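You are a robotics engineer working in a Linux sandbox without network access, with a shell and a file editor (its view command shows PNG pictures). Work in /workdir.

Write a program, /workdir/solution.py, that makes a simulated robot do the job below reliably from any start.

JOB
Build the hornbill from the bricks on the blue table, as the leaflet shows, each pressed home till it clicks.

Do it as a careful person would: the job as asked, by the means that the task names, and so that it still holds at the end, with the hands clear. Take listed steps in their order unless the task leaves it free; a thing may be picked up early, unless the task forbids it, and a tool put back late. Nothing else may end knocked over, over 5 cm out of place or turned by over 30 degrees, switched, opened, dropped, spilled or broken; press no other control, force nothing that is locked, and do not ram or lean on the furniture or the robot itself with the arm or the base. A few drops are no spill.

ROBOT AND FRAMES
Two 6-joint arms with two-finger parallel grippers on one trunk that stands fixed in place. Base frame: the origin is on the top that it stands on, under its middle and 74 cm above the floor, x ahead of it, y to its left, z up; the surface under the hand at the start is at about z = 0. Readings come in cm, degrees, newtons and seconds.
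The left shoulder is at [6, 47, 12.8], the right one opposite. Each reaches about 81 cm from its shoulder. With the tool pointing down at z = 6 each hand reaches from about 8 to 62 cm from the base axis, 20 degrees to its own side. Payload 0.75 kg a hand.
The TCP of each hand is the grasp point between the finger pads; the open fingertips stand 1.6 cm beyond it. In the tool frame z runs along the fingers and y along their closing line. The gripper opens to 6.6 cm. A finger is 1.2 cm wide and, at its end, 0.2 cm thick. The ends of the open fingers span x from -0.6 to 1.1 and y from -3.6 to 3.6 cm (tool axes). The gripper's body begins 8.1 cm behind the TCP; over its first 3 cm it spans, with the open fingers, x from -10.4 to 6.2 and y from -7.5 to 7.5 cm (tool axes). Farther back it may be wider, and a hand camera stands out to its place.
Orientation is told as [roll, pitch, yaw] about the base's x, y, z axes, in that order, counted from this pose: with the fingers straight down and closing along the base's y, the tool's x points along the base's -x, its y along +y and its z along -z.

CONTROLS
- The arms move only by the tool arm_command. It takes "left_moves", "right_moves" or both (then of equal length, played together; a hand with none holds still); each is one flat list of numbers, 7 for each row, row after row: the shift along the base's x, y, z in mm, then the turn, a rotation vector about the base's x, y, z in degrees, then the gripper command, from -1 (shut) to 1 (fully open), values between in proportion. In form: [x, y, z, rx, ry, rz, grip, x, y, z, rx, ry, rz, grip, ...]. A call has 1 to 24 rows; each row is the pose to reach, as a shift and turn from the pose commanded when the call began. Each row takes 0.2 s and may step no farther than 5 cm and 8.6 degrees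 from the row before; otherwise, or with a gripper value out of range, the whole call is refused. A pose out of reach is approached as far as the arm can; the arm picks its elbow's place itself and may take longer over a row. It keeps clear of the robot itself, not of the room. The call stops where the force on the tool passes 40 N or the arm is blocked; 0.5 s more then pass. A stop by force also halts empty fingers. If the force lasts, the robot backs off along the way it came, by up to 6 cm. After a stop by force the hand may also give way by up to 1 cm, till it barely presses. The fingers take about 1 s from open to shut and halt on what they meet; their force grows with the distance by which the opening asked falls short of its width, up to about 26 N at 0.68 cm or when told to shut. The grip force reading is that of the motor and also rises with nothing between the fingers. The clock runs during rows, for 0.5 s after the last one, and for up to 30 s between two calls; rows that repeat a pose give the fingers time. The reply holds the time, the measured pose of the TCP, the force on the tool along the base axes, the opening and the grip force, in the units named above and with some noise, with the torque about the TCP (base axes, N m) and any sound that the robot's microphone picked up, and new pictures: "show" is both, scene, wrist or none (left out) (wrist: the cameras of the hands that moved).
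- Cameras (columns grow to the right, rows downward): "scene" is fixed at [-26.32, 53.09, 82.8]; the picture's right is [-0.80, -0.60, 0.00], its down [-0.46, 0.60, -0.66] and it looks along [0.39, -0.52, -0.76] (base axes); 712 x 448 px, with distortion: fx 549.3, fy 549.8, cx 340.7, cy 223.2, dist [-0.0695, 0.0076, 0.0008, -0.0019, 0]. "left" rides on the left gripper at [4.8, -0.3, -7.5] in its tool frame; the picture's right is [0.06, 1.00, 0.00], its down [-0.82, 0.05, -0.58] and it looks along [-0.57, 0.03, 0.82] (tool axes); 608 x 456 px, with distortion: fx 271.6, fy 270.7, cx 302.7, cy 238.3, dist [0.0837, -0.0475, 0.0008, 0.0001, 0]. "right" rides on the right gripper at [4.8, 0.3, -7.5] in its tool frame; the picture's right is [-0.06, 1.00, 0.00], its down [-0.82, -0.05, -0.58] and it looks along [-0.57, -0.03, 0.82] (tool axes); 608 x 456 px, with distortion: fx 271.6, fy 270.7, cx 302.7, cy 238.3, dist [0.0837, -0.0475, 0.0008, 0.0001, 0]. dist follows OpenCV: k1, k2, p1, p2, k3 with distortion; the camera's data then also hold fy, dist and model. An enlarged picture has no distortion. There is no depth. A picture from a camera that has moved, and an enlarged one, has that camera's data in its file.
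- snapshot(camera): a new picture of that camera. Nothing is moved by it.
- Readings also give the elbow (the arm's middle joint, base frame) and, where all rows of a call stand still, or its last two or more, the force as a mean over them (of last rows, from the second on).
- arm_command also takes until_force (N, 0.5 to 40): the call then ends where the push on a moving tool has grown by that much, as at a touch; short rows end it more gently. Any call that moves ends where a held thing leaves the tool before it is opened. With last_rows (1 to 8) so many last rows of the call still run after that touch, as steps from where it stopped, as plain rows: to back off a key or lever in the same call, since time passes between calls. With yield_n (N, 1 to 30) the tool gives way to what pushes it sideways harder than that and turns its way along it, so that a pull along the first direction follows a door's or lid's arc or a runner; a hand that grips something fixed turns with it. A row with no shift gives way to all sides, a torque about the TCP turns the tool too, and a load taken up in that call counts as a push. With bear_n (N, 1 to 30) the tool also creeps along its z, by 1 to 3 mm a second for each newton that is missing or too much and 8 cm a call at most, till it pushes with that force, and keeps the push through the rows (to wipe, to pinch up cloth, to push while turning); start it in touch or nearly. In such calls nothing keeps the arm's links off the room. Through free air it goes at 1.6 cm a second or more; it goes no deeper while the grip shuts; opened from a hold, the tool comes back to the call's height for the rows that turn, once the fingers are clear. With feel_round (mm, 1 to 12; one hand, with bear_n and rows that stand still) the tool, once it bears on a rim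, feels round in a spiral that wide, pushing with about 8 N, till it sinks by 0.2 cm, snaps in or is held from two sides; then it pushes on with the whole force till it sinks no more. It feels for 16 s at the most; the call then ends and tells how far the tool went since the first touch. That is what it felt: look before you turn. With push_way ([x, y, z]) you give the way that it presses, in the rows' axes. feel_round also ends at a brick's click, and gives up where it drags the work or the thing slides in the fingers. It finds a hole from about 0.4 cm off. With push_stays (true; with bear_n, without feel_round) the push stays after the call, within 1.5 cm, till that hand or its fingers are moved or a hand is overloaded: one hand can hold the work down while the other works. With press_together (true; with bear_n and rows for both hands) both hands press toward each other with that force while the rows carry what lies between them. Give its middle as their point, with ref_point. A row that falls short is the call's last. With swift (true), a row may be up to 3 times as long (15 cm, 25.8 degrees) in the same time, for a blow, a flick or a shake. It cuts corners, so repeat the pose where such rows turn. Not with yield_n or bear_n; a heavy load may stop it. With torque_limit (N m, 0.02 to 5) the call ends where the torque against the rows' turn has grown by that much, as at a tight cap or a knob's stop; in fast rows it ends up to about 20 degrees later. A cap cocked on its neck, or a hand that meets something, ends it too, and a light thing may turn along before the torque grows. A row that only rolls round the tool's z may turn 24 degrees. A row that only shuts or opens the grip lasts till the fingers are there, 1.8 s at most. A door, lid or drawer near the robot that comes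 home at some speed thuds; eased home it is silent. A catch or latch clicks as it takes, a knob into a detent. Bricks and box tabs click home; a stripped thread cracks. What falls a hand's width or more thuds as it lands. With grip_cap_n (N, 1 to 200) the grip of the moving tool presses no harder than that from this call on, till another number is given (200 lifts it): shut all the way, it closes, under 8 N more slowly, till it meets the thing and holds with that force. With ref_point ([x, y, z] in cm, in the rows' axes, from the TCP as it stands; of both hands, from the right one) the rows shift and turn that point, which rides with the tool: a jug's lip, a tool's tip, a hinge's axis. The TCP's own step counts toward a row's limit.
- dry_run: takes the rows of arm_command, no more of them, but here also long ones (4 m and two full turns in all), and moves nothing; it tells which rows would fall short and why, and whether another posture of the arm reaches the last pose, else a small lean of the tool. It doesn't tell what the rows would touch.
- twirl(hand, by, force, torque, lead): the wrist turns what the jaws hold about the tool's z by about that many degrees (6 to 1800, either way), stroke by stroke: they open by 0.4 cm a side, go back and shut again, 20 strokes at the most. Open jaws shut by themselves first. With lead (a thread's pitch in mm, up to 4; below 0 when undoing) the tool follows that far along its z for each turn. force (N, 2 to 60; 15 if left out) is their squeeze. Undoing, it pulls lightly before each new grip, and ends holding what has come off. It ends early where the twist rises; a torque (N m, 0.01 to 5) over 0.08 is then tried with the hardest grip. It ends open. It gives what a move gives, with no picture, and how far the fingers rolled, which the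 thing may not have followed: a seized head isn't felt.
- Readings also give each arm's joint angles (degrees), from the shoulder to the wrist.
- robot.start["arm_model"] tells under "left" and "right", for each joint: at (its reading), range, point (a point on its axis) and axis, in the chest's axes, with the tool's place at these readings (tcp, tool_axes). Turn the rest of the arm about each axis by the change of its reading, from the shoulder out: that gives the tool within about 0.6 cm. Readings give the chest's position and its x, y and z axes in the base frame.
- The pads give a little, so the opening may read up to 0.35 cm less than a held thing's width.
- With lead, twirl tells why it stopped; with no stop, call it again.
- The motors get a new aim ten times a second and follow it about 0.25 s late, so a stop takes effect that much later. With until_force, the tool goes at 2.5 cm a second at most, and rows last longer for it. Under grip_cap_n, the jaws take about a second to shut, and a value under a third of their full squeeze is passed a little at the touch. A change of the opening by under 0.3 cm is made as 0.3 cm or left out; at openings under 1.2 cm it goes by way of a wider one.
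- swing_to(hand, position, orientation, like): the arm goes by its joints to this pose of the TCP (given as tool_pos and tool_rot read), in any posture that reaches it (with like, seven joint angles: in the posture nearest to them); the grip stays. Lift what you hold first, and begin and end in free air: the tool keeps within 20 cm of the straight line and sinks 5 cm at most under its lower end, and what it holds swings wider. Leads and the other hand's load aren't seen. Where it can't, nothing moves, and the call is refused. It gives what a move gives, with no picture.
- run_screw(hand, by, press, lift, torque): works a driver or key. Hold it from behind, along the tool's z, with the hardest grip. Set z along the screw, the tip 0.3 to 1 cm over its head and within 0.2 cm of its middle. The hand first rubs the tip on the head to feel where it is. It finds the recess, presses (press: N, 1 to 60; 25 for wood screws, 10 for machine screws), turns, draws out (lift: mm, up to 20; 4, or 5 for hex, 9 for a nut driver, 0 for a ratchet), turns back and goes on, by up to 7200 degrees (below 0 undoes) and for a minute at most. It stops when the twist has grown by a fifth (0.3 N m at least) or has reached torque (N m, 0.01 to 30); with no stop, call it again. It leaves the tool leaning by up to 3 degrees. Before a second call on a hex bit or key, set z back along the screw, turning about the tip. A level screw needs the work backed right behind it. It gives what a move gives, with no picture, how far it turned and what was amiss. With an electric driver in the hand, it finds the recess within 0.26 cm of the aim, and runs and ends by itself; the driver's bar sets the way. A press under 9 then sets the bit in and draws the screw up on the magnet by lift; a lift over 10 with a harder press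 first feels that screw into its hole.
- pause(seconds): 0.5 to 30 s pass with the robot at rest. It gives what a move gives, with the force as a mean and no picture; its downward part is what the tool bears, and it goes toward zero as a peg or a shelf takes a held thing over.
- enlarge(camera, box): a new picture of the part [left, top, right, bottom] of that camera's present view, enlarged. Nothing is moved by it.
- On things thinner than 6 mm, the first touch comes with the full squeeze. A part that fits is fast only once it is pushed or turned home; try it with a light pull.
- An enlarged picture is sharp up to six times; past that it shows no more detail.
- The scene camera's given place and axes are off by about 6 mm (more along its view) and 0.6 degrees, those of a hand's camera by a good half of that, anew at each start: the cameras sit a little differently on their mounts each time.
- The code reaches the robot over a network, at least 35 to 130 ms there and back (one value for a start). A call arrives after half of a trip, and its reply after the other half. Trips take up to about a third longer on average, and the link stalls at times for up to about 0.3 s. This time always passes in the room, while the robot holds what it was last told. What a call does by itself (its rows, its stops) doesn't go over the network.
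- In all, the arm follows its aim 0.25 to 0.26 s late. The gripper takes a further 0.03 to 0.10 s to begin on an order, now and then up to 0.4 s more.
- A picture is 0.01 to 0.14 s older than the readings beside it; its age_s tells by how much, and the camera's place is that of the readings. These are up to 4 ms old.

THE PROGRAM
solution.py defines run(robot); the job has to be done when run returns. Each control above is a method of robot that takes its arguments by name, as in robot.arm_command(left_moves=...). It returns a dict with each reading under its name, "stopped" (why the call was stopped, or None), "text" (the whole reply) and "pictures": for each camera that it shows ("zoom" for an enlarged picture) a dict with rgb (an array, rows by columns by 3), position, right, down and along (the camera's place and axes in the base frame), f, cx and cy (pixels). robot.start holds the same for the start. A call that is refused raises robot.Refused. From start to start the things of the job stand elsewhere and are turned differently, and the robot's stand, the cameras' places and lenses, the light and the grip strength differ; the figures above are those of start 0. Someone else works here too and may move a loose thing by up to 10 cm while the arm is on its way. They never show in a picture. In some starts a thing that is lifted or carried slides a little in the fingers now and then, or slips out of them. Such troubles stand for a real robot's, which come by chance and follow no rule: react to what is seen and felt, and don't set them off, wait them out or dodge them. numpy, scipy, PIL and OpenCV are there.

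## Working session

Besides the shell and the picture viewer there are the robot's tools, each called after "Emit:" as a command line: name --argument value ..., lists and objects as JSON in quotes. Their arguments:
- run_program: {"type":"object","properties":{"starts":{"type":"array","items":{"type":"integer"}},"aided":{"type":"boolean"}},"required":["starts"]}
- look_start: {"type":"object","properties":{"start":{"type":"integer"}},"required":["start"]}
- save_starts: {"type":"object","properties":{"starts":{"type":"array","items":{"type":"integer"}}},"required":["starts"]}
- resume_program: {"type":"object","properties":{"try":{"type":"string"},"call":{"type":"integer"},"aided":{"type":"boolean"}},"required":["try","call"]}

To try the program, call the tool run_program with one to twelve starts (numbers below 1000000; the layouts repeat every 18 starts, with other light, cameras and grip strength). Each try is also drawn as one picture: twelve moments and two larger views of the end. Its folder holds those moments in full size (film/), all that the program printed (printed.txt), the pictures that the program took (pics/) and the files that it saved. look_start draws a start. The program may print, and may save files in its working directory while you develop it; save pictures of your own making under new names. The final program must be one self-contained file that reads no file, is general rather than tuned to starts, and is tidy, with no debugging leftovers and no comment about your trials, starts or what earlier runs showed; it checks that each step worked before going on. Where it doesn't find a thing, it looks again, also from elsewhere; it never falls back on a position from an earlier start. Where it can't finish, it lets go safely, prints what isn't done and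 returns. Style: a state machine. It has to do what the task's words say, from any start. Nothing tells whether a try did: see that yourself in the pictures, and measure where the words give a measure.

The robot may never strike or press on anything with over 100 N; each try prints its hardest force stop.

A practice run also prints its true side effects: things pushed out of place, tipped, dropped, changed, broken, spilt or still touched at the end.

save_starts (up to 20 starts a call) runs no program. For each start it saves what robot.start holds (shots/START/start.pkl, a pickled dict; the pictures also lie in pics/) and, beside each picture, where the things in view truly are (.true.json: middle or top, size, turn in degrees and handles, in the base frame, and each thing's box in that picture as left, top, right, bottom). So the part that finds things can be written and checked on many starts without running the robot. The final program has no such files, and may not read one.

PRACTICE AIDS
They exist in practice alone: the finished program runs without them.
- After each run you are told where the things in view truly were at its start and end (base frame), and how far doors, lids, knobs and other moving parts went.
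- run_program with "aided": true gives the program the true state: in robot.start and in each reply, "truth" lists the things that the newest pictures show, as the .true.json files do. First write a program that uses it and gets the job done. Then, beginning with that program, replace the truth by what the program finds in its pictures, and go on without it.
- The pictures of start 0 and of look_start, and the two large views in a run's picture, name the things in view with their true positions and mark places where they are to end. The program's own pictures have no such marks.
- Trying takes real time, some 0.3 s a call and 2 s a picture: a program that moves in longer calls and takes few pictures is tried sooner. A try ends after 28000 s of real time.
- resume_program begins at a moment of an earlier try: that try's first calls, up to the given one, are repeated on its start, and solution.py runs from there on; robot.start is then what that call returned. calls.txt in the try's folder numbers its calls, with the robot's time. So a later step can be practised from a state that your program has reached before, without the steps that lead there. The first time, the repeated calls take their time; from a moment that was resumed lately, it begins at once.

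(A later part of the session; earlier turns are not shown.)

Emit:
run_program --starts '[100,101,102,103,104,105,106,107,108,109,110,111]'

```text
start 100: the program ran to its end; ended at 914 s after 649 calls; force stops 0; side effects: none; picture: runs/030_start100/film.png
truly, at the start (base frame, cm): green base plate middle [19.1, -8.2, 0.5], turned 20.0 degrees; brown two-by-four brick middle [19.5, -29.4, 1.2], turned 45.0 degrees; white two-by-two sloped brick middle [29.1, 2.8, 1.2], turned -97.0 degrees; white two-by-three brick middle [38.6, 0.1, 1.2], turned -76.0 degrees; black two-by-two sloped brick middle [32.3, 24.2, 1.2], turned 45.0 degrees; black two-by-two brick middle [24.4, 43.4, 1.2], turned -76.0 degrees; black two-by-two sloped brick middle [29.7, 9.1, 1.2], turned 31.0 degrees; black two-by-two brick middle [21.6, 15.0, 1.2], turned -44.0 degrees; yellow two-by-three sloped brick middle [16.6, 1.7, 1.2], turned -174.0 degrees; red two-by-two sloped brick middle [24.5, 27.6, 1.2], turned -41.0 degrees; leaflet middle [58.0, 10.0, 13.3], turned -85.0 degrees
truly, at the end (base frame, cm): green base plate middle [19.6, -10.7, 0.5], turned 22.0 degrees; brown two-by-four brick middle [19.6, -10.7, 1.8], turned 22.0 degrees; white two-by-two sloped brick middle [15.2, -12.5, 1.8], turned -158.0 degrees; white two-by-three brick middle [20.4, -10.4, 3.7], turned -158.0 degrees; black two-by-two sloped brick middle [18.1, -11.3, 5.7], turned -158.0 degrees; black two-by-two brick middle [19.6, -10.7, 7.6], turned 22.0 degrees; black two-by-two sloped brick middle [16.6, -11.9, 3.7], turned -158.0 degrees; black two-by-two brick middle [21.1, -10.1, 5.7], turned -68.0 degrees; yellow two-by-three sloped brick middle [23.3, -9.2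, 7.6], turned 22.0 degrees; red two-by-two sloped brick middle [21.1, -10.1, 9.5], turned -158.0 degrees
The hornbill is built.
real 938 cpu 60 strokes 55 halts 0

start 101: the program ran to its end; ended at 740 s after 570 calls; force stops 0; side effects: none; picture: runs/030_start101/film.png
truly, at the start (base frame, cm): green base plate middle [27.4, 9.2, 0.5], turned 6.0 degrees; brown two-by-four brick middle [18.4, -21.5, 1.2], turned -105.0 degrees; white two-by-two sloped brick middle [30.6, 22.3, 1.2], turned 41.0 degrees; white two-by-three brick middle [45.7, -25.6, 1.2], turned -27.0 degrees; black two-by-two sloped brick middle [30.3, 45.2, 1.2], turned -80.0 degrees; black two-by-two sloped brick middle [30.4, -0.8, 1.2], turned -6.0 degrees; black two-by-two brick middle [18.5, -13.5, 1.2], turned -151.0 degrees; yellow two-by-three sloped brick middle [33.8, -19.4, 1.2], turned -56.0 degrees; red two-by-two sloped brick middle [17.2, 31.3, 1.2], turned -45.0 degrees; leaflet middle [53.9, 0.4, 13.3], turned -86.0 degrees
truly, at the end (base frame, cm): green base plate middle [27.2, 11.8, 0.5], turned 3.0 degrees; brown two-by-four brick middle [27.2, 11.8, 1.8], turned 3.0 degrees; white two-by-two sloped brick middle [22.4, 11.5, 1.8], turned -177.0 degrees; white two-by-three brick middle [28.0, 11.8, 3.7], turned -177.0 degrees; black two-by-two sloped brick middle [24.0, 11.6, 3.7], turned -177.0 degrees; black two-by-two brick middle [28.8, 11.9, 5.7], turned -177.0 degrees; black two-by-two sloped brick middle [25.6, 11.7, 5.7], turned -177.0 degrees; black two-by-two brick middle [27.2, 11.8, 7.6], turned 3.0 degrees; yellow two-by-three sloped brick middle [31.2, 12.0, 7.6], turned 3.0 degrees; red two-by-two sloped brick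 middle [28.8, 11.9, 9.5], turned -177.0 degrees
The hornbill is built.
real 802 cpu 67 strokes 44 halts 0

start 102: the program ran to its end; ended at 780 s after 574 calls; force stops 1, the hardest at 43 N; side effects: none; picture: runs/030_start102/film.png
truly, at the start (base frame, cm): green base plate middle [16.5, 20.6, 0.5], turned -78.0 degrees; brown two-by-four brick middle [34.1, -29.0, 1.2], turned -100.0 degrees; white two-by-two sloped brick middle [36.0, -1.6, 1.2], turned -97.0 degrees; white two-by-three brick middle [8.1, -14.1, 1.2], turned 55.0 degrees; black two-by-two sloped brick middle [32.4, 26.2, 1.2], turned -109.0 degrees; black two-by-two brick middle [14.7, 4.5, 1.2], turned 164.0 degrees; black two-by-two sloped brick middle [21.7, 1.7, 1.2], turned 17.0 degrees; black two-by-two brick middle [11.9, -34.8, 1.2], turned 7.0 degrees; yellow two-by-three sloped brick middle [23.2, -28.0, 1.2], turned 35.0 degrees; red two-by-two sloped brick middle [15.8, -11.6, 1.2], turned -149.0 degrees; leaflet middle [52.2, -13.0, 13.3], turned -91.0 degrees
truly, at the end (base frame, cm): green base plate middle [16.0, 23.5, 0.5], turned -84.0 degrees; brown two-by-four brick middle [16.0, 23.5, 1.8], turned -84.0 degrees; white two-by-two sloped brick middle [16.5, 18.7, 1.8], turned -84.0 degrees; white two-by-three brick middle [15.9, 24.3, 3.7], turned 96.0 degrees; black two-by-two sloped brick middle [16.3, 20.3, 3.7], turned -84.0 degrees; black two-by-two brick middle [15.8, 25.1, 5.7], turned -84.0 degrees; black two-by-two sloped brick middle [16.2, 21.9, 5.7], turned -84.0 degrees; black two-by-two brick middle [16.0, 23.5, 7.6], turned -84.0 degrees; yellow two-by-three sloped brick middle [15.6, 27.5, 7.6], turned 96.0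 degrees; red two-by-two sloped brick middle [15.8, 25.1, 9.5], turned -84.0 degrees
The hornbill is built.
real 828 cpu 56 strokes 41 halts 0

start 103: the program ran to its end; ended at 671 s after 479 calls; force stops 0; side effects: none; picture: runs/030_start103/film.png
truly, at the start (base frame, cm): green base plate middle [31.7, -4.4, 0.5], turned 176.0 degrees; brown two-by-four brick middle [15.1, -26.3, 1.2], turned 121.0 degrees; white two-by-two sloped brick middle [14.4, 13.9, 1.2], turned 9.0 degrees; white two-by-three brick middle [18.4, -8.8, 1.2], turned -90.0 degrees; black two-by-two sloped brick middle [19.9, 0.2, 1.2], turned 161.0 degrees; black two-by-two brick middle [24.2, 9.7, 1.2], turned -2.0 degrees; black two-by-two sloped brick middle [14.9, 22.7, 1.2], turned -6.0 degrees; black two-by-two brick middle [26.5, -21.4, 1.2], turned 174.0 degrees; yellow two-by-three sloped brick middle [9.3, -13.8, 1.2], turned -24.0 degrees; red two-by-two sloped brick middle [11.4, 4.3, 1.2], turned -26.0 degrees; leaflet middle [57.1, -17.4, 13.3], turned -92.0 degrees
truly, at the end (base frame, cm): green base plate middle [30.2, -6.7, 0.5], turned 179.0 degrees; brown two-by-four brick middle [30.2, -6.7, 1.8], turned -1.0 degrees; white two-by-two sloped brick middle [25.4, -6.6, 1.8], turned 179.0 degrees; white two-by-three brick middle [31.0, -6.7, 3.7], turned 179.0 degrees; black two-by-two sloped brick middle [27.0, -6.7, 3.7], turned 179.0 degrees; black two-by-two brick middle [30.2, -6.7, 7.6], turned 179.0 degrees; black two-by-two sloped brick middle [28.6, -6.7, 5.7], turned 179.0 degrees; black two-by-two brick middle [31.8, -6.7, 5.7], turned 89.0 degrees; yellow two-by-three sloped brick middle [34.2, -6.8, 7.6], turned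 -1.0 degrees; red two-by-two sloped brick middle [31.8, -6.7, 9.5], turned 179.0 degrees
The hornbill is built.
real 726 cpu 59 strokes 44 halts 0

start 104: the program ran to its end; ended at 889 s after 622 calls; force stops 3, the hardest at 42 N; side effects: none; picture: runs/030_start104/film.png
truly, at the start (base frame, cm): green base plate middle [38.3, 12.4, 0.5], turned -166.0 degrees; brown two-by-four brick middle [10.3, -23.8, 1.2], turned 89.0 degrees; white two-by-two sloped brick middle [24.1, -7.7, 1.2], turned -70.0 degrees; white two-by-three brick middle [27.7, -28.2, 1.2], turned -25.0 degrees; black two-by-two sloped brick middle [31.7, 43.8, 1.2], turned 113.0 degrees; black two-by-two brick middle [40.3, 23.8, 1.2], turned -99.0 degrees; black two-by-two sloped brick middle [15.7, 21.0, 1.2], turned -43.0 degrees; black two-by-two brick middle [16.7, -7.7, 1.2], turned 163.0 degrees; yellow two-by-three sloped brick middle [27.7, -20.1, 1.2], turned -47.0 degrees; red two-by-two sloped brick middle [16.1, 14.0, 1.2], turned 112.0 degrees; leaflet middle [60.0, 6.3, 13.3], turned -95.0 degrees
truly, at the end (base frame, cm): green base plate middle [36.0, 15.5, 0.5], turned -169.0 degrees; brown two-by-four brick middle [36.0, 15.5, 1.8], turned 11.0 degrees; white two-by-two sloped brick middle [31.3, 14.5, 1.8], turned -169.0 degrees; white two-by-three brick middle [36.8, 15.6, 3.7], turned -169.0 degrees; black two-by-two sloped brick middle [32.9, 14.8, 3.7], turned -169.0 degrees; black two-by-two brick middle [37.6, 15.8, 5.7], turned -169.0 degrees; black two-by-two sloped brick middle [34.5, 15.1, 5.7], turned -169.0 degrees; black two-by-two brick middle [36.0, 15.4, 7.6], turned 101.0 degrees; yellow two-by-three sloped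 brick middle [39.9, 16.2, 7.6], turned 11.0 degrees; red two-by-two sloped brick middle [37.6, 15.8, 9.5], turned -169.0 degrees
The hornbill is built.
real 946 cpu 74 strokes 55 halts 0

start 105: the program ran to its end; ended at 728 s after 549 calls; force stops 0; side effects: none; picture: runs/030_start105/film.png
truly, at the start (base frame, cm): green base plate middle [31.3, 0.2, 0.5], turned -100.0 degrees; brown two-by-four brick middle [35.6, -42.8, 1.2], turned -118.0 degrees; white two-by-two sloped brick middle [21.1, 4.2, 1.2], turned -114.0 degrees; white two-by-three brick middle [26.9, -39.9, 1.2], turned 175.0 degrees; black two-by-two sloped brick middle [23.6, 22.2, 1.2], turned -107.0 degrees; black two-by-two brick middle [14.7, 9.7, 1.2], turned -98.0 degrees; black two-by-two sloped brick middle [25.8, 13.5, 1.2], turned -167.0 degrees; black two-by-two brick middle [21.8, -16.5, 1.2], turned -32.0 degrees; yellow two-by-three sloped brick middle [16.3, -10.1, 1.2], turned 156.0 degrees; red two-by-two sloped brick middle [41.7, 10.3, 1.2], turned -140.0 degrees; leaflet middle [53.1, -19.8, 13.3], turned -97.0 degrees
truly, at the end (base frame, cm): green base plate middle [28.7, 5.6, 0.5], turned -103.0 degrees; brown two-by-four brick middle [28.7, 5.6, 1.8], turned -103.0 degrees; white two-by-two sloped brick middle [27.6, 1.0, 1.8], turned -103.0 degrees; white two-by-three brick middle [28.9, 6.4, 3.7], turned -103.0 degrees; black two-by-two sloped brick middle [28.0, 2.5, 3.7], turned -103.0 degrees; black two-by-two brick middle [29.0, 7.2, 5.7], turned 167.0 degrees; black two-by-two sloped brick middle [28.3, 4.1, 5.7], turned -103.0 degrees; black two-by-two brick middle [28.7, 5.7, 7.6], turned 77.0 degrees; yellow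 two-by-three sloped brick middle [29.6, 9.5, 7.6], turned 77.0 degrees; red two-by-two sloped brick middle [29.0, 7.2, 9.5], turned -103.0 degrees
The hornbill is built.
real 791 cpu 63 strokes 47 halts 0

start 106: the program ran to its end; ended at 881 s after 754 calls; force stops 1, the hardest at 40 N; side effects: none; picture: runs/030_start106/film.png
truly, at the start (base frame, cm): green base plate middle [14.6, -9.8, 0.5], turned 116.0 degrees; brown two-by-four brick middle [24.7, -29.9, 1.2], turned -22.0 degrees; white two-by-two sloped brick middle [8.5, 3.1, 1.2], turned 82.0 degrees; white two-by-three brick middle [2.3, -31.6, 1.2], turned -86.0 degrees; black two-by-two sloped brick middle [1.6, 20.2, 1.2], turned 104.0 degrees; black two-by-two brick middle [13.3, 27.3, 1.2], turned 128.0 degrees; black two-by-two sloped brick middle [27.1, 3.0, 1.2], turned -117.0 degrees; black two-by-two brick middle [27.5, -6.5, 1.2], turned 170.0 degrees; yellow two-by-three sloped brick middle [0.7, -24.6, 1.2], turned 126.0 degrees; red two-by-two sloped brick middle [5.1, 28.6, 1.2], turned -144.0 degrees; leaflet middle [48.0, -8.9, 13.3], turned -103.0 degrees
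truly, at the end (base frame, cm): green base plate middle [14.7, -13.5, 0.5], turned 122.0 degrees; brown two-by-four brick middle [14.7, -13.5, 1.8], turned -58.0 degrees; white two-by-two sloped brick middle [17.2, -17.5, 1.8], turned -58.0 degrees; white two-by-three brick middle [14.2, -12.8, 3.7], turned -58.0 degrees; black two-by-two sloped brick middle [15.5, -14.8, 5.7], turned -58.0 degrees; black two-by-two brick middle [14.7, -13.5, 7.6], turned 32.0 degrees; black two-by-two sloped brick middle [16.4, -16.2, 3.7], turned -58.0 degrees; black two-by-two brick middle [13.8, -12.1, 5.7], turned -148.0 degrees; yellow two-by-three sloped brick middle [12.6, -10.1, 7.6], turned 122.0 degrees; red two-by-two sloped brick middle [13.8, -12.1, 9.5], turned -58.0 degrees
The hornbill is built.
real 1025 cpu 122 strokes 40 halts 1

start 107: the program ran to its end; ended at 835 s after 627 calls; force stops 0; side effects: none; picture: runs/030_start107/film.png
truly, at the start (base frame, cm): green base plate middle [30.5, -4.0, 0.5], turned -45.0 degrees; brown two-by-four brick middle [18.4, -33.0, 1.2], turned -101.0 degrees; white two-by-two sloped brick middle [7.6, 3.9, 1.2], turned -104.0 degrees; white two-by-three brick middle [29.9, -19.1, 1.2], turned 11.0 degrees; black two-by-two sloped brick middle [29.7, 16.3, 1.2], turned -173.0 degrees; black two-by-two brick middle [11.1, 30.9, 1.2], turned -47.0 degrees; black two-by-two sloped brick middle [3.7, 9.5, 1.2], turned -66.0 degrees; black two-by-two brick middle [24.5, -33.0, 1.2], turned -138.0 degrees; yellow two-by-three sloped brick middle [3.5, -20.9, 1.2], turned -65.0 degrees; red two-by-two sloped brick middle [19.4, 7.2, 1.2], turned 97.0 degrees; leaflet middle [53.8, -6.5, 13.3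], turned -95.0 degrees
truly, at the end (base frame, cm): green base plate middle [28.3, -7.6, 0.5], turned -41.0 degrees; brown two-by-four brick middle [28.3, -7.6, 1.8], turned -41.0 degrees; white two-by-two sloped brick middle [31.9, -10.7, 1.8], turned -41.0 degrees; white two-by-three brick middle [27.7, -7.0, 3.7], turned 139.0 degrees; black two-by-two sloped brick middle [30.7, -9.7, 3.7], turned -41.0 degrees; black two-by-two brick middle [28.3, -7.6, 7.6], turned -131.0 degrees; black two-by-two sloped brick middle [29.5, -8.6, 5.7], turned -41.0 degrees; black two-by-two brick middle [27.1, -6.5, 5.7], turned -41.0 degrees; yellow two-by-three sloped brick middle [25.2, -4.9, 7.6], turned 139.0 degrees; red two-by-two sloped brick middle [27.0, -6.5, 9.5], turned -41.0 degrees
The hornbill is built.
real 926 cpu 93 strokes 42 halts 0

start 108: the program ran to its end; ended at 689 s after 448 calls; force stops 0; side effects: none; picture: runs/030_start108/film.png
truly, at the start (base frame, cm): green base plate middle [28.7, -2.1, 0.5], turned -145.0 degrees; brown two-by-four brick middle [38.6, -30.2, 1.2], turned -21.0 degrees; white two-by-two sloped brick middle [1.9, -10.5, 1.2], turned -38.0 degrees; white two-by-three brick middle [12.4, -9.3, 1.2], turned -148.0 degrees; black two-by-two sloped brick middle [9.3, 9.8, 1.2], turned -13.0 degrees; black two-by-two brick middle [2.1, 28.0, 1.2], turned 93.0 degrees; black two-by-two sloped brick middle [20.7, 30.6, 1.2], turned 0.0 degrees; black two-by-two brick middle [22.6, -25.5, 1.2], turned 52.0 degrees; yellow two-by-three sloped brick middle [28.3, 13.9, 1.2], turned -34.0 degrees; red two-by-two sloped brick middle [17.3, 1.5, 1.2], turned -65.0 degrees; leaflet middle [55.6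, -4.7, 13.3], turned -90.0 degrees
truly, at the end (base frame, cm): green base plate middle [27.1, -2.6, 0.5], turned -146.0 degrees; brown two-by-four brick middle [27.1, -2.6, 1.8], turned -146.0 degrees; white two-by-two sloped brick middle [23.1, -5.3, 1.8], turned -146.0 degrees; white two-by-three brick middle [27.8, -2.2, 3.7], turned -146.0 degrees; black two-by-two sloped brick middle [25.8, -3.5, 5.7], turned -146.0 degrees; black two-by-two brick middle [27.1, -2.6, 7.6], turned -56.0 degrees; black two-by-two sloped brick middle [24.5, -4.4, 3.7], turned -146.0 degrees; black two-by-two brick middle [28.4, -1.7, 5.7], turned 34.0 degrees; yellow two-by-three sloped brick middle [30.4, -0.4, 7.6], turned 34.0 degrees; red two-by-two sloped brick middle [28.4, -1.7, 9.5], turned -146.0 degrees
The hornbill is built.
real 767 cpu 67 strokes 45 halts 0

start 109: the program ran to its end; ended at 1090 s after 820 calls; force stops 0; side effects: none; picture: runs/030_start109/film.png
truly, at the start (base frame, cm): green base plate middle [13.9, 6.8, 0.5], turned 102.0 degrees; brown two-by-four brick middle [22.2, 23.3, 1.2], turned -127.0 degrees; white two-by-two sloped brick middle [11.4, -31.8, 1.2], turned -163.0 degrees; white two-by-three brick middle [9.4, 18.9, 1.2], turned 134.0 degrees; black two-by-two sloped brick middle [33.9, -1.9, 1.2], turned -150.0 degrees; black two-by-two brick middle [16.8, -26.4, 1.2], turned 176.0 degrees; black two-by-two sloped brick middle [11.7, -20.7, 1.2], turned 10.0 degrees; black two-by-two brick middle [18.1, -12.5, 1.2], turned -133.0 degrees; yellow two-by-three sloped brick middle [14.1, 31.3, 1.2], turned -25.0 degrees; red two-by-two sloped brick middle [6.7, -11.5, 1.2], turned 49.0 degrees
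truly, at the end (base frame, cm): green base plate middle [13.5, 6.2, 0.5], turned 103.0 degrees; brown two-by-four brick middle [13.5, 6.2, 1.8], turned 103.0 degrees; white two-by-two sloped brick middle [14.6, 1.5, 1.8], turned -76.0 degrees; white two-by-three brick middle [13.3, 7.0, 3.7], turned 103.0 degrees; black two-by-two sloped brick middle [13.9, 4.6, 5.7], turned -77.0 degrees; black two-by-two brick middle [13.2, 7.7, 5.7], turned 103.0 degrees; black two-by-two sloped brick middle [14.3, 3.1, 3.7], turned -77.0 degrees; black two-by-two brick middle [13.5, 6.2, 7.6], turned 103.0 degrees; yellow two-by-three sloped brick middle [30.2, 17.8, 1.2], turned -87.0 degrees; red two-by-two sloped brick middle [6.7, -11.5, 1.2], turned 49.0 degrees
Not done: the yellow 2x3 slope took too many tries. Still to go on: yellow 2x3 slope, red 2x2 slope
real 1067 cpu 100 strokes 44 halts 0

start 110: the program ran to its end; ended at 671 s after 478 calls; force stops 0; side effects: none; picture: runs/030_start110/film.png
truly, at the start (base frame, cm): green base plate middle [16.0, 3.5, 0.5], turned -17.0 degrees; brown two-by-four brick middle [36.9, -30.4, 1.2], turned 65.0 degrees; white two-by-two sloped brick middle [28.5, 4.2, 1.2], turned 105.0 degrees; white two-by-three brick middle [4.4, -11.1, 1.2], turned 144.0 degrees; black two-by-two sloped brick middle [27.3, 18.8, 1.2], turned 77.0 degrees; black two-by-two brick middle [33.1, 13.9, 1.2], turned -66.0 degrees; black two-by-two sloped brick middle [27.4, -4.6, 1.2], turned 38.0 degrees; black two-by-two brick middle [34.5, -10.5, 1.2], turned -108.0 degrees; yellow two-by-three sloped brick middle [18.7, -21.2, 1.2], turned 89.0 degrees; red two-by-two sloped brick middle [9.3, 19.7, 1.2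], turned 140.0 degrees; leaflet middle [53.6, -14.6, 13.3], turned -91.0 degrees
truly, at the end (base frame, cm): green base plate middle [15.0, 4.6, 0.5], turned -14.0 degrees; brown two-by-four brick middle [15.0, 4.6, 1.8], turned -13.0 degrees; white two-by-two sloped brick middle [19.7, 3.4, 1.8], turned -13.0 degrees; white two-by-three brick middle [14.2, 4.7, 3.7], turned 167.0 degrees; black two-by-two sloped brick middle [16.5, 4.2, 5.7], turned -14.0 degrees; black two-by-two brick middle [15.0, 4.6, 7.6], turned -104.0 degrees; black two-by-two sloped brick middle [18.1, 3.8, 3.7], turned -13.0 degrees; black two-by-two brick middle [13.4, 4.9, 5.7], turned -13.0 degrees; yellow two-by-three sloped brick middle [11.1, 5.5, 7.6], turned 167.0 degrees; red two-by-two sloped brick middle [13.4, 4.9, 9.5], turned -13.0 degrees
The hornbill is built.
real 762 cpu 74 strokes 44 halts 1

start 111: the program ran to its end; ended at 818 s after 627 calls; force stops 0; side effects: none; picture: runs/030_start111/film.png
truly, at the start (base frame, cm): green base plate middle [19.3, 4.5, 0.5], turned 37.0 degrees; brown two-by-four brick middle [14.0, -22.7, 1.2], turned -155.0 degrees; white two-by-two sloped brick middle [8.4, -6.8, 1.2], turned -141.0 degrees; white two-by-three brick middle [24.7, -7.7, 1.2], turned 99.0 degrees; black two-by-two sloped brick middle [4.9, 34.1, 1.2], turned 54.0 degrees; black two-by-two brick middle [7.1, 9.4, 1.2], turned 59.0 degrees; black two-by-two sloped brick middle [34.1, 16.4, 1.2], turned -147.0 degrees; black two-by-two brick middle [3.5, -27.0, 1.2], turned 142.0 degrees; yellow two-by-three sloped brick middle [18.6, -32.3, 1.2], turned 48.0 degrees; red two-by-two sloped brick middle [-1.8, 11.7, 1.2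], turned 72.0 degrees; leaflet middle [45.8, -10.6, 13.3], turned -86.0 degrees
truly, at the end (base frame, cm): green base plate middle [18.3, 3.2, 0.5], turned 38.0 degrees; brown two-by-four brick middle [18.3, 3.2, 1.8], turned 38.0 degrees; white two-by-two sloped brick middle [14.5, 0.3, 1.8], turned -142.0 degrees; white two-by-three brick middle [18.9, 3.7, 3.7], turned 38.0 degrees; black two-by-two sloped brick middle [17.0, 2.3, 5.7], turned -142.0 degrees; black two-by-two brick middle [18.3, 3.2, 7.6], turned -142.0 degrees; black two-by-two sloped brick middle [15.8, 1.3, 3.7], turned -142.0 degrees; black two-by-two brick middle [19.5, 4.2, 5.7], turned 128.0 degrees; yellow two-by-three sloped brick middle [21.4, 5.7, 7.6], turned 38.0 degrees; red two-by-two sloped brick middle [19.5, 4.2, 9.5], turned -142.0 degrees
The hornbill is built.
real 926 cpu 104 strokes 50 halts 0
```

```bash
cd /workdir && cat dev/sum.py && grep -n "state\|plan\|spot cost" runs/030_start109/log.txt | awk -F: '{print $2}' | tail -130 | cut -c1-150
```

```text
"""sum.py RUN START [lo hi]: compact log"""
import sys,glob,re
d=glob.glob(f'/workdir/runs/{int(sys.argv[1]):03d}_start{sys.argv[2]}')[0]
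lo,hi=(int(sys.argv[3]),int(sys.argv[4])) if len(sys.argv)>4 else (0,10**9)
out=[];cur='';strokes=0
short={'prepare':'prep','survey':'SURV','choose':'','approach':'app','grasp':'gr','deliver':'','view_model':'vm','fit_on':'fit','press':'pr','release':'','inspect':'','put_down':'PUT','dropped':'DROP','recover':'REC','tamp':'TAMP'}
built=None;plan=''
for l in open(d+'/log.txt'):
    m=re.match(r'\s*(\d+) (.*)',l)
    if not m: out.append(l.rstrip()); continue
    n,t=int(m[1]),m[2].strip()
    if not lo<=n<=hi: continue
    w=t.split()
    if w[0]=='state':
        if w[3]!=built: out.append(cur); cur=f'[{n}] step {int(w[3])+1}:'; built=w[3]
        s=short.get(w[1],w[1])
        if s: cur+=f' {s}'+(f'@{n}' if s.isupper() else '')
    elif w[0]=='plan':
        p=w[1][:3]+w[2]+w[3][0]+'/'+w[4][0].upper()+('W' if 'WALLED' in t else '')+('I' if 'INWAY' in t else '')+('T' if 'TIPPED' in t else '')
        if p!=plan: cur+=f' <{p} {w[5]}>'
        plan=p
    elif w[0]=='MISS': cur+='.'
    elif w[0]=='push' and 'click' in t: cur+=f' click{w[1]}'
    elif w[0]=='>>' and ('pop' in t or 'thud' in t): cur+=f' !{t[11:-2]}@{n}'
    elif w[0]=='HALT': cur+=f' HALT@{n}('+t[5:].replace('stopped in ','').replace('; the commanded pose is now the measured one','')[:60].strip()+')'
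    elif w[0]=='HOME': cur+=' H'+w[1]+'/'+w[4].rstrip(']')+('' if 'True' in t else ' NOCLICK')
out.append(cur)
for o in out:
    if o: print(o if len(o)<700 else o[:500]+' …… '+o[-150:])
 400 state fit_on right 6
 408 state press right 6
 411 state release right 6
 413 state inspect right 6
 414 state tamp right 6
 422 state inspect right 6
 423 state choose right 7
 428 plan yellow 2x3 slope left 1.22 [-63.85 18.92 0.75 -141.36 0.00 0.00]   
 428 state view_model left 7
 433 state choose left 7
 434 plan yellow 2x3 slope left 0.92 [-63.85 18.92 0.75 -141.36 0.00 0.00]   
 434 state approach left 7
 438 state choose left 7
 440 plan yellow 2x3 slope left 4.60 [-65.24 16.27 0.75 39.78 6.45 13.54]   
 440 state grasp left 7
 449 state deliver left 7
 449 state put_down left 7
 449 spot cost 0.01
 457 state choose left 7
 458 plan yellow 2x3 slope left 0.50 [-74.48 25.37 0.75 -143.07 0.00 0.00]   
 458 state approach left 7
 462 state choose left 7
 463 plan yellow 2x3 slope left 0.00 [-74.40 25.40 0.75 -143.54 0.00 0.00]   
 463 state grasp left 7
 471 state deliver left 7
 471 state fit_on left 7
 476 state put_down left 7
 476 spot cost 0.01
 484 state choose left 7
 485 plan yellow 2x3 slope left 0.50 [-50.05 24.04 0.75 10.99 0.00 0.00]   
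 485 state view_model left 7
 488 state choose left 7
 489 plan yellow 2x3 slope left 0.50 [-50.05 24.04 0.75 10.99 0.00 0.00]   
 489 state approach left 7
 492 state choose left 7
 493 plan yellow 2x3 slope left 0.00 [-50.42 23.99 0.75 10.89 -0.00 -0.00]   
 493 state grasp left 7
 501 state deliver left 7
 501 state fit_on left 7
 508 state press left 7
 513 state release left 7
 515 state inspect left 7
 518 state tamp left 7
 528 state inspect left 7
 531 state tamp left 7
 541 state inspect left 7
 544 state tamp left 7
 554 state inspect left 7
 557 state dropped left 7
 571 state choose left 7
 572 plan yellow 2x3 slope left 5.58 [-78.92 31.46 0.94 -11.12 -25.00 0.01]   TIPPED
 572 state approach left 7
 575 state choose left 7
 576 plan yellow 2x3 slope left 8.34 [-78.74 32.24 0.78 -10.72 -24.25 0.66]   TIPPED
 576 state grasp left 7
 586 state deliver left 7
 586 state put_down left 7
 586 spot cost 0.01
 593 state choose left 7
 594 plan yellow 2x3 slope left 0.50 [-54.04 38.18 0.75 -5.40 0.00 0.00]   
 594 state approach left 7
 597 state choose left 7
 598 plan yellow 2x3 slope left 4.19 [-53.81 36.81 0.77 -5.36 -19.61 -10.52]   TIPPED
 598 state grasp left 7
 608 state deliver left 7
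 608 state put_down left 7
 608 spot cost 0.17
 615 state choose left 7
 616 plan yellow 2x3 slope left 0.50 [-56.66 48.22 0.75 76.39 0.00 0.00]   
 616 state approach left 7
 620 state choose left 7
 621 plan yellow 2x3 slope left 3.44 [-60.25 46.84 0.86 -101.46 11.18 -21.43]   TIPPED
 621 state grasp left 7
 630 state deliver left 7
 630 state put_down left 7
 630 spot cost 0.02
 637 state choose left 7
 638 plan yellow 2x3 slope left 0.50 [-43.62 46.89 0.75 84.70 0.00 0.00]   
 638 state approach left 7
 642 state choose left 7
 643 plan yellow 2x3 slope left 0.00 [-44.60 45.90 0.75 84.92 0.00 0.00]   
 643 state grasp left 7
 651 state deliver left 7
 651 state fit_on left 7
 656 state put_down left 7
 656 spot cost 0.00
 664 state choose left 7
 665 plan yellow 2x3 slope left 0.50 [-42.95 31.51 0.75 4.09 0.00 0.00]   
 665 state view_model left 7
 668 state choose left 7
 669 plan yellow 2x3 slope left 0.50 [-42.95 31.51 0.75 4.09 0.00 0.00]   
 669 state approach left 7
 672 state choose left 7
 673 plan yellow 2x3 slope left 0.00 [-43.13 31.42 0.75 3.87 -0.00 -0.00]   
 673 state grasp left 7
 681 state deliver left 7
 681 state fit_on left 7
 688 state press left 7
 696 state release left 7
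 699 state inspect left 7
 702 state tamp left 7
 712 state inspect left 7
 715 state tamp left 7
 726 state inspect left 7
 729 state tamp left 7
 739 state inspect left 7
 742 state dropped left 7
 756 state choose left 7
 757 plan yellow 2x3 slope left 4.98 [-75.09 32.38 1.40 -117.27 -5.35 -24.42]   TIPPED
 757 state approach left 7
 761 state choose left 7
 762 plan yellow 2x3 slope left 1.80 [-74.53 32.23 1.81 -116.81 -8.53 -30.86]   TIPPED
 762 state grasp left 7
 772 state choose left 7
 773 plan yellow 2x3 slope left 2.18 [-73.96 32.42 1.94 -115.45 -13.47 -35.37]   TIPPED
 773 state approach left 7
 776 state choose left 7
 777 plan yellow 2x3 slope left 4.29 [-78.80 31.77 0.65 2.31 -24.09 -7.58]   TIPPED
 777 state grasp left 7
 786 state deliver left 7
 786 state put_down left 7
 786 spot cost 0.14
 793 state choose left 7
 794 plan yellow 2x3 slope left 0.50 [-36.72 41.48 0.75 -64.14 0.00 0.00]   
 794 state approach left 7
 797 state choose left 7
 798 plan yellow 2x3 slope left 2.48 [-33.99 40.76 1.11 112.51 -38.67 7.61]   TIPPED
 798 state grasp left 7
 809 state deliver left 7
 809 spot cost 0.37
```

```bash
cd /workdir && python dev/sum.py 30 109 && awk '$1>=463 && $1<=572' runs/030_start109/log.txt | cut -c1-190
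```

```text
[0] step 1: prep SURV@7 <bro2x4b/L 0.80> vm app gr fit...... pr click29. H0.85/-0.15 TAMP@63 click30 H0.85/-0.50
[72] step 2: <whi2x2s/R 2.23> vm app gr PUT@101 app gr fit... pr click15. H0.83/0.39 TAMP@141 click30 H0.85/0.36
[150] step 3: <whi2x3b/L 0.97> vm app gr app gr fit... pr. H0.85/0.17 NOCLICK TAMP@200 click30 H0.84/-0.23
[209] step 4: <bla2x2s/R 2.35> vm app gr fit... pr. H0.82/-0.15 NOCLICK TAMP@245 click30 H0.83/-0.66
[254] step 5: <bla2x2b/R 4.50> app gr PUT@267 <bla2x2b/L 2.02> vm app gr fit... pr. H0.88/-0.15 NOCLICK TAMP@316 click30 H0.86/-0.60
[325] step 6: <bla2x2s/R 4.21> vm app gr fit...... pr. H0.79/0.59 NOCLICK TAMP@375 click30 H0.79/-0.37
[384] step 7: <bla2x2b/R 3.16> app gr fit... pr. H0.89/0.92 NOCLICK TAMP@414 click30 H0.86/-0.74
[423] step 8: <yel2x3s/L 1.22> vm app gr PUT@449 app gr fit. PUT@476 vm app gr fit... pr. H0.30/0.73 NOCLICK TAMP@518 H0.31/0.73 NOCLICK TAMP@531 H0.27/0.73 NOCLICK TAMP@544 H0.30/0.73 NOCLICK DROP@557 <yel2x3s/LT 5.58> app gr PUT@586 <yel2x3s/L 0.50> app <yel2x3s/LT 4.19> gr PUT@608 <yel2x3s/L 0.50> app <yel2x3s/LT 3.44> gr PUT@630 <yel2x3s/L 0.50> app gr fit. PUT@656 vm app gr fit... pr. H0.27/1.25 NOCLICK H0.23/1.25 NOCLICK TAMP@702 H0.22/1.25 NOCLICK H0.28/1.25 NOCLICK TAMP@715 H0.29/1.25 NOCLICK TAMP@729 DROP@742 <yel2x3s/LT 4.98> app gr app gr PUT@786 <yel2x3s/L 0.50> app <yel2x3s/LT 2.48> gr
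 463 plan yellow 2x3 slope left 0.00 [-74.40 25.40 0.75 -143.54 0.00 0.00]   
 463 state grasp left 7
 466   sight 0.79 [-0.02 0.06 0.00 -0.91 -0.96 0.44]
 466 learn yellow 2x3 slope [-0.09 0.12 0.44] lean [1.35 -0.90 0.00] 0.13
 466   off [-0.00 -0.00 -3.25]
 468   sight 0.86 [0.08 0.08 0.03 0.01 -0.46 0.05]
 468 learn yellow 2x3 slope [0.08 0.08 0.05] lean [0.90 -0.79 0.00] 0.11
 468   off [-0.08 0.02 0.06]
 469   gap 3.08
 471   hold 0.85 [-0.04 0.01 -0.03 -0.06 0.01 0.42] [-1.18 0.00 0.61]
 471 state deliver left 7
 471 state fit_on left 7
 475   hold 0.83 [0.00 0.00 -0.00 -0.06 0.01 -0.03] [-1.19 0.00 0.61]
 475   sight 0.00 [0.00 -0.00 -0.00 -0.00 -0.00 0.00]
 475   MISS [7.34 1.44 35.00] [-0.54 -2.50 0.58] F [-0.10 4.70 -1.00] lag [-1.14 -1.22 -5.57]
 476 state put_down left 7
 476 spot cost 0.01
 479   hold 0.86 [-0.00 -0.00 0.00 0.10 -0.07 -0.00] [-1.19 -0.00 0.61]
 481   down 0.38 [-3.70 1.60 22.50]
 484 state choose left 7
 485 plan yellow 2x3 slope left 0.50 [-50.05 24.04 0.75 10.99 0.00 0.00]   
 485 state view_model left 7
 488 seen left green base plate [0.00 0.00 0.00] 0.79 [13.37 6.93 -0.05] 102.90 0.28
 488 learn green base plate [-0.02 -0.03 0.04] lean [0.88 -1.07 0.00] 0.15
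 488 state choose left 7
 489 plan yellow 2x3 slope left 0.50 [-50.05 24.04 0.75 10.99 0.00 0.00]   
 489 state approach left 7
 492 seen left yellow 2x3 slope [0.00 0.00 0.00] 0.83 [20.56 29.12 0.10] 140.47 1.13
 492 learn yellow 2x3 slope [-0.15 -0.05 -0.46] lean [0.66 0.04 0.00] 0.03
 492 state choose left 7
 493 plan yellow 2x3 slope left 0.00 [-50.42 23.99 0.75 10.89 -0.00 -0.00]   
 493 state grasp left 7
 496   sight 0.83 [0.13 0.06 -0.04 0.49 0.45 0.22]
 496 learn yellow 2x3 slope [0.16 0.03 0.22] lean [0.70 -0.62 0.00] 0.08
 496   off [0.27 -0.16 -3.36]
 498   sight 0.85 [0.04 0.03 0.06 0.24 -0.07 0.31]
 498 learn yellow 2x3 slope [0.04 0.03 0.31] lean [0.49 -0.76 0.00] 0.03
 498   off [0.15 0.05 0.15]
 499   gap 3.08
 501   hold 0.81 [0.04 0.03 -0.01 -0.58 -0.07 1.08] [-0.98 0.01 0.51]
 501 state deliver left 7
 501 state fit_on left 7
 504   hold 0.84 [0.01 0.00 0.00 -0.05 0.37 -0.04] [-0.98 0.01 0.52]
 504   sight 0.96 [-0.02 0.09 0.28 -3.60 -0.82 0.33]
 504   MISS [-0.11 3.68 36.06] [0.57 -4.65 -1.74] F [-1.50 5.10 -0.40] lag [-3.75 -1.82 -4.02]
 504 learn green base plate [-0.15 0.65 -0.00] lean [0.27 2.92 0.00] -0.04
 506   hold 0.84 [-0.00 -0.00 0.00 0.04 0.02 -0.03] [-0.98 0.01 0.52]
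 506   sight 0.89 [0.21 -0.19 0.20 -2.52 -1.88 0.80]
 506   MISS [3.35 -2.61 8.37] [1.48 -2.34 0.64] F [-0.20 0.20 0.60] lag [2.52 -0.78 -0.70]
 508   hold 0.82 [0.00 -0.00 -0.00 0.06 0.07 -0.01] [-0.98 0.01 0.52]
 508   sight 0.75 [0.06 -0.03 -0.13 0.76 -0.01 -0.27]
 508   MISS [0.83 0.17 3.03] [0.04 0.40 0.05] F [0.90 -0.10 1.50] lag [0.30 0.12 0.17]
 508 state press left 7
 509   push 10 [-0.20 -0.70 9.20] 0.14 
 510   push 15 [-0.10 1.10 13.70] 0.14 
 511   push 20 [-0.80 4.30 16.90] 0.09 
 513   hold 0.84 [-0.03 -0.01 0.01 0.38 -1.51 -0.38] [-0.97 0.00 0.50]
 513   sight 0.71 [0.02 -0.01 0.02 0.38 -1.76 0.14]
 513   MISS [2.30 -3.34 0.73] [1.82 1.48 -0.62] F [-0.30 -0.50 5.10] lag [1.13 1.85 0.00]
 513 state release left 7
 515 state inspect left 7
 516   sight 0.50 [-0.24 0.27 -0.52 3.23 4.37 -0.85]
 518   sight 0.57 [-0.32 0.37 -0.56 4.55 4.62 -0.66]
 518   HOME 0.30 [2.30 -3.34 0.73] [1.82 1.48 -0.62] False
 518 state tamp left 7
 523   push 30 [0.20 -0.20 1.80] -2.01 
 524   push 35 [-0.20 0.00 1.80] -2.40 
 528 state inspect left 7
 529   sight 0.42 [-0.23 0.20 -0.22 0.52 0.30 0.22]
 531   sight 0.67 [-0.40 0.45 -0.47 5.26 4.96 -0.77]
 531   HOME 0.31 [2.30 -3.34 0.73] [1.82 1.48 -0.62] False
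 531 state tamp left 7
 536   push 30 [0.80 0.00 1.10] -1.99 
 537   push 35 [0.30 -0.30 2.60] -2.40 
 541 state inspect left 7
 542   sight 0.41 [-0.22 0.19 -0.08 1.41 1.02 0.10]
 544   sight 0.67 [-0.42 0.41 -0.42 5.20 4.95 -0.72]
 544   HOME 0.27 [2.30 -3.34 0.73] [1.82 1.48 -0.62] False
 544 state tamp left 7
 549   push 30 [-0.10 0.00 2.60] -2.05 
 550   push 35 [0.40 0.10 1.20] -2.47 
 554 state inspect left 7
 555   sight 0.43 [-0.24 0.22 -0.62 2.67 0.62 -1.00]
 557   sight 0.56 [-0.39 0.36 -0.53 4.10 4.64 -0.82]
 557   HOME 0.30 [2.30 -3.34 0.73] [1.82 1.48 -0.62] False
 557 state dropped left 7
 560   sight 0.81 [-0.42 0.46 -0.58 5.27 4.88 -0.78]
 560   ON SEAT 0.50 [-15.30 -3.74 11.65] [-8.29 15.39 2.02]
 563 seen left brown 2x4 brick [0.00 0.00 0.00] 0.24 [-11.99 0.40 1.28] 176.78 11.04
 564 seen left white 2x2 slope [0.00 0.00 0.00] 0.14 [45.71 -31.42 1.12] 172.46 0.07
 565 seen left white 2x2 slope [0.00 0.00 0.00] 0.08 [14.43 -31.00 -0.29] -157.34 2.64
 566 seen left black 2x2 slope [0.00 0.00 0.00] 0.15 [36.40 -46.42 1.06] 87.26 1.14
 567 seen left black 2x2 slope [0.00 0.00 0.00] 0.13 [55.77 -41.51 0.06] 36.58 1.46
 568 seen left black 2x2 slope [0.00 0.00 0.00] 0.11 [3.70 4.65 0.73] 153.06 3.34
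 570 seen left black 2x2 slope [0.00 0.00 0.00] 0.13 [2.64 3.70 -0.40] -146.84 0.28
 571 seen left yellow 2x3 slope [0.00 154.47 0.00] 0.72 [12.04 16.02 0.35] 89.97 10.87
 571 state choose left 7
 572 plan yellow 2x3 slope left 5.58 [-78.92 31.46 0.94 -11.12 -25.00 0.01]   TIPPED
 572 state approach left 7
```

```bash
cd /workdir && python dev/replay.py 30/109 v/a.png 3 520 475 488 504 506 508 513 516 518 531 2>&1 | tail -3
```

```text
(no output)
```

View /workdir/v/a.png

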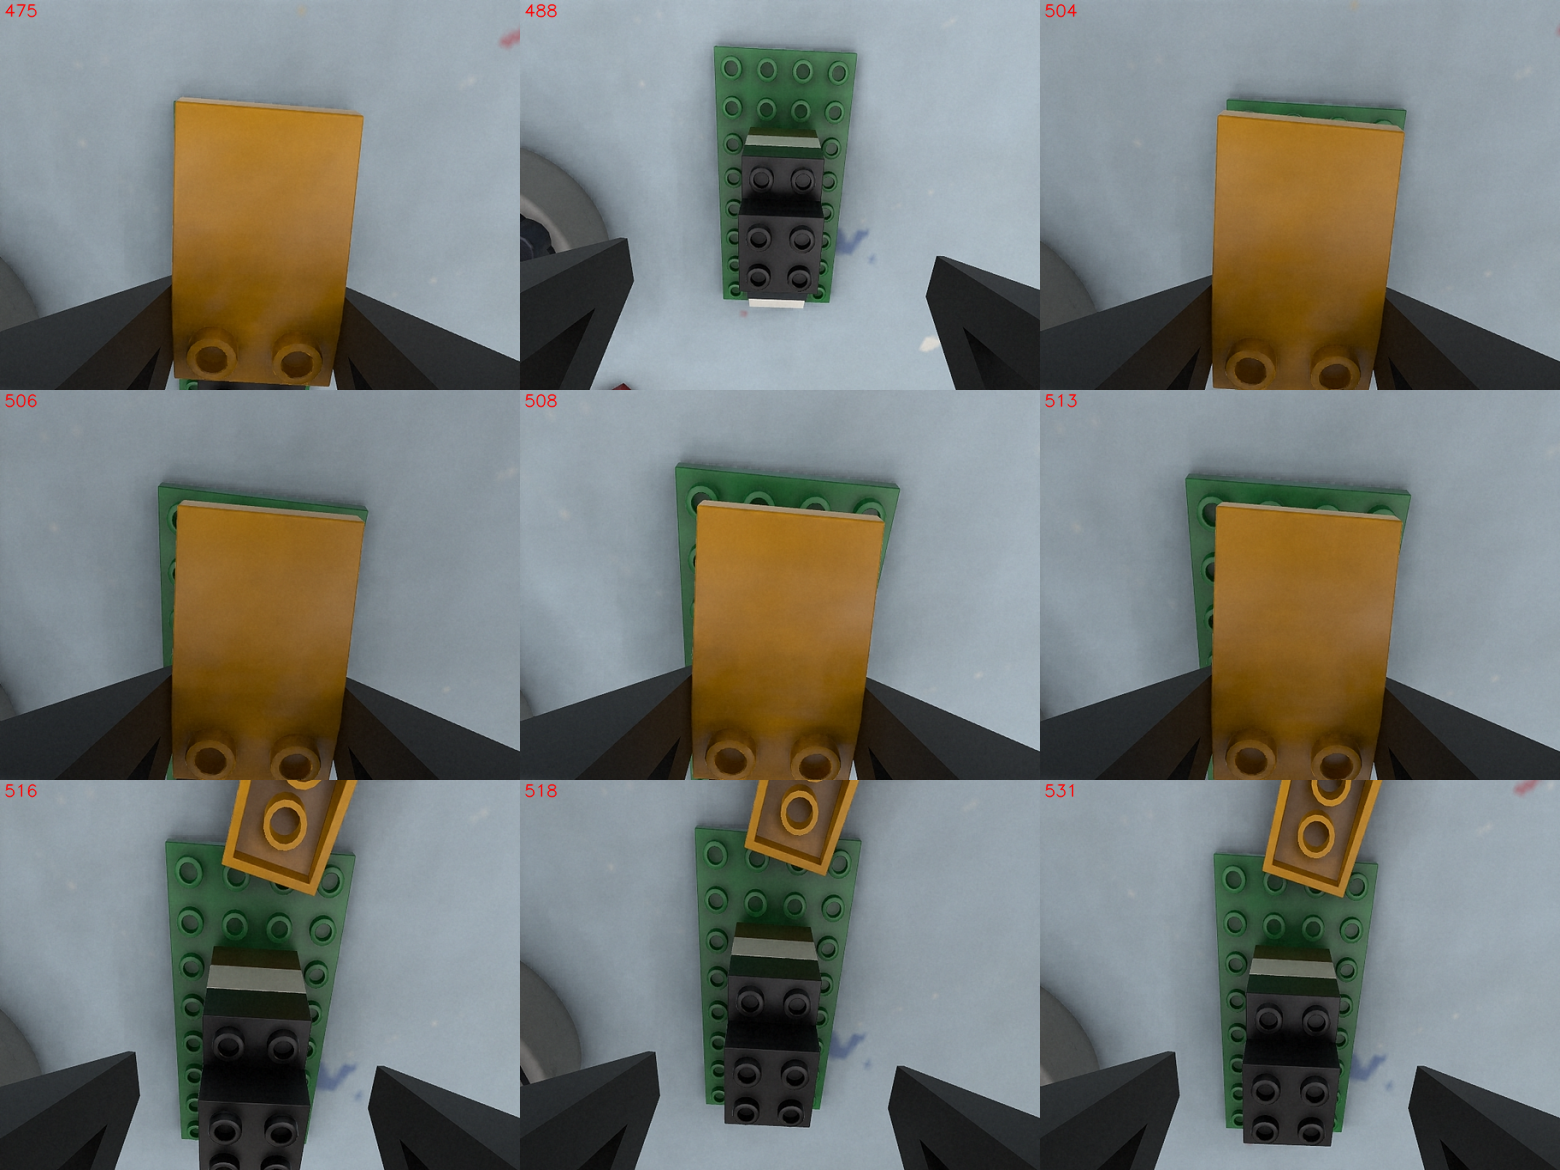

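```bash
cd /workdir && cat dev/resume.py dev/replay.py dev/ed.py; ls dev/x; ls runs/030_start109 | head; ls runs/030_start109/pics | head -5
```

```text
"""resume.py RUN/START CALL EXPERIMENT.py : solution.py = present src + state of that try after CALL + experiment(b)"""
import sys,pickle,base64,zlib,glob,copy,numpy as np
sys.path.insert(0,'/workdir/dev')
from replay import *
r,upto,exp=sys.argv[1],int(sys.argv[2]),sys.argv[3]
g={}; code=open(rundir(r)+'/solution.py').read().split('# ---- dev only')[0]
exec(compile(code,'sol','exec'),g); fk=Fake(r,upto); g['note']=lambda *a:None
f0=g['Arm'].follow
def follow(s,*a,**k):
    keep=(s.aim,s.lead,s.opening); n=fk.n
    try: return f0(s,*a,**k)
    except Stop:
        if fk.n==n: s.aim,s.lead,s.opening=keep
        raise
g['Arm'].follow=follow
b=g['Builder'](fk)
try: b.run()
except Stop: pass
def who(x): return None if x is None else 'scene' if x is b.scene else x.side
def kind(k):
    if k in g['MODELS']: return ('M',g['MODELS'].index(k))
    return ('B',g['BRICKS'].index(k.upright),None if k.upright is k else k.upright.tipped().index(k))
def thing(t): return None if t is None else (kind(t.kind),t.place,who(t.seen_by))
st={k:v for k,v in fk.start.items() if k!='pictures'}
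st['pictures']={p:{**d,'rgb':np.zeros_like(d['rgb'])} for p,d in fk.start['pictures'].items()}
S=dict(start=st,arms=[{k:v for k,v in a.__dict__.items() if k not in('robot',)} for a in b.arms],mounts=[b.eyes[a].mount for a in b.arms],scene=b.scene.first.pose,
  bricks=[thing(t) for t in b.table.bricks],model=thing(b.table.model),leaflet=b.table.leaflet,built=b.table.built,arm=b.arm.side,
  brick=b.table.bricks.index(b.brick) if b.brick in b.table.bricks else thing(b.brick),grip=b.grip,hold=b.hold,miss=b.miss,surveyed=b.surveyed)
blob=base64.b64encode(zlib.compress(pickle.dumps(S))).decode()
src=''.join(open(f).read() for f in sorted(glob.glob('/workdir/src/*.py')))+open('/workdir/dev/head.py').read()
src+='''
import base64,zlib
def _restore(robot):
    S=_pk.loads(zlib.decompress(base64.b64decode("%s")))
    robot.start=S['start']; b=Builder(robot); side={a.side:a for a in b.arms}; side['scene']=b.scene; side[None]=None
    def kind(k): return MODELS[k[1]] if k[0]=='M' else BRICKS[k[1]] if k[2] is None else BRICKS[k[1]].tipped()[k[2]]
    def thing(t): return None if t is None else Thing(kind(t[0]),t[1],side[t[2]])
    for a,d,m in zip(b.arms,S['arms'],S['mounts']): a.__dict__.update(d); b.eyes[a].mount=m
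    b.scene.first.pose=S['scene']; t=b.table
    t.bricks=[thing(x) for x in S['bricks']]; t.model=thing(S['model']); t.leaflet=S['leaflet']; t.built=S['built']
    b.arm=side[S['arm']]; b.brick=t.bricks[S['brick']] if isinstance(S['brick'],int) else thing(S['brick'])
    b.grip,b.hold,b.miss,b.surveyed=S['grip'],S['hold'],S['miss'],S['surveyed']
    return b
def _run(robot): experiment(_restore(robot))
def say(b,*a):
    rep=_CALLS[-1][2]; s=b.arm.side
    print(*a,rep.get('heard') or '-','F',rep.get(s+'_wrist_force'),'M',rep.get(s+'_moment'),rep.get(s+'_tool_pos'),rep.get(s+'_tool_rot'),rep.get(s+'_finger_gap'))
''' % blob + open(exp).read()
open('/workdir/solution.py','w').write(src); print('ok',len(src),'built',b.table.built,'arm',b.arm.side)
"""replay(run, upto): run that try's own solution.py on its recorded replies; returns (globals, builder, last view pictures)"""
import glob,pickle,sys,os,cv2,numpy as np
np.set_printoptions(precision=2, suppress=True, linewidth=170)
class Stop(BaseException): pass
def rundir(r):
    a=str(r).split('/'); return glob.glob(f'/workdir/runs/{int(a[0]):03d}_start'+(a[1] if len(a)>1 else '*'))[0]
def load(r):
    d=rundir(r); start,calls=pickle.load(open(d+'/calls.pkl','rb'))
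    files=[f for f in sorted(glob.glob(d+'/pics/*.png'),key=lambda f:int(os.path.basename(f).split('_')[0])) if not os.path.basename(f).startswith('000')]
    k=0; pic={}
    for n,(name,kw,rep) in enumerate(calls,1):
        for p in rep['pictures']: pic[n]=files[k]; k+=1
    return start,calls,pic
class Fake:
    class Refused(Exception): pass
    def __init__(s,r,upto):
        s.start,s.calls,s.pic=load(r); s.n=0; s.upto=upto
    def __getattr__(s,name):
        def call(**k):
            if s.n>=s.upto or s.n>=len(s.calls): raise Stop
            nm,kw,rep=s.calls[s.n]; s.n+=1
            assert nm==name,(s.n,nm,name)
            for p in rep['pictures']: rep['pictures'][p]['rgb']=cv2.imread(s.pic[s.n])[:,:,::-1].copy()
            return rep
        return call
def replay(r,upto,src=None,talk=False):
    """stops just before call upto+1 ... with the picture of call upto+1 given by picture(r,upto+1)"""
    g={}; code=open(src or rundir(r)+'/solution.py').read().split('# ---- dev only')[0]
    exec(compile(code,'sol','exec'),g); fk=Fake(r,upto)
    g['note']=(lambda *a: print(fk.n,*[np.round(x,2) if isinstance(x,(np.ndarray,float)) else x for x in a])) if talk else (lambda *a:None)
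    b=g['Builder'](fk)
    try: b.run()
    except Stop: pass
    fk.upto=10**9
    return g,b,fk
if __name__=='__main__':   # pictures of calls: replay.py run out cols width call call ...
    _,_,pic=load(sys.argv[1]); ims=[]; cols,w=int(sys.argv[3]),int(sys.argv[4])
    ns=[]
    for a in sys.argv[5:]:
        if '-' in a: lo,hi=map(int,a.split('-')); ns+=[n for n in pic if lo<=n<=hi]
        else: ns.append(int(a))
    for n in ns:
        im=cv2.imread(pic[n]); im=cv2.resize(im,(w,w*3//4),interpolation=cv2.INTER_AREA); cv2.putText(im,str(n),(4,16),0,0.55,(0,0,255),1,cv2.LINE_AA); ims.append(im)
    while len(ims)%cols: ims.append(np.zeros_like(ims[0]))
    cv2.imwrite(sys.argv[2],np.vstack([np.hstack(ims[i:i+cols]) for i in range(0,len(ims),cols)]))
def sub(f,a,b,c=1):
    f='/workdir/src/'+f if '/' not in f else f
    s=open(f).read(); assert s.count(a)>=1,(f,a); open(f,'w').write(s.replace(a,b) if c==0 else s.replace(a,b,c))
def block(f,a,b,new):
    """replace from the text a up to (not including) the text b"""
    f='/workdir/src/'+f if '/' not in f else f
    s=open(f).read(); i=s.index(a); j=len(s) if b is None else s.index(b,i+1); open(f,'w').write(s[:i]+new+s[j:])
bulge.py
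dry.py
e1.py
e2.py
e3.py
heard.py
looks.py
reach1.py
reach2.py
slides.py
sounds.py
under.py
calls.pkl
calls.txt
film
film.png
log.txt
pics
printed.txt
solution.py
000_left.json
000_left.png
000_right.json
000_right.png
000_scene.json
```

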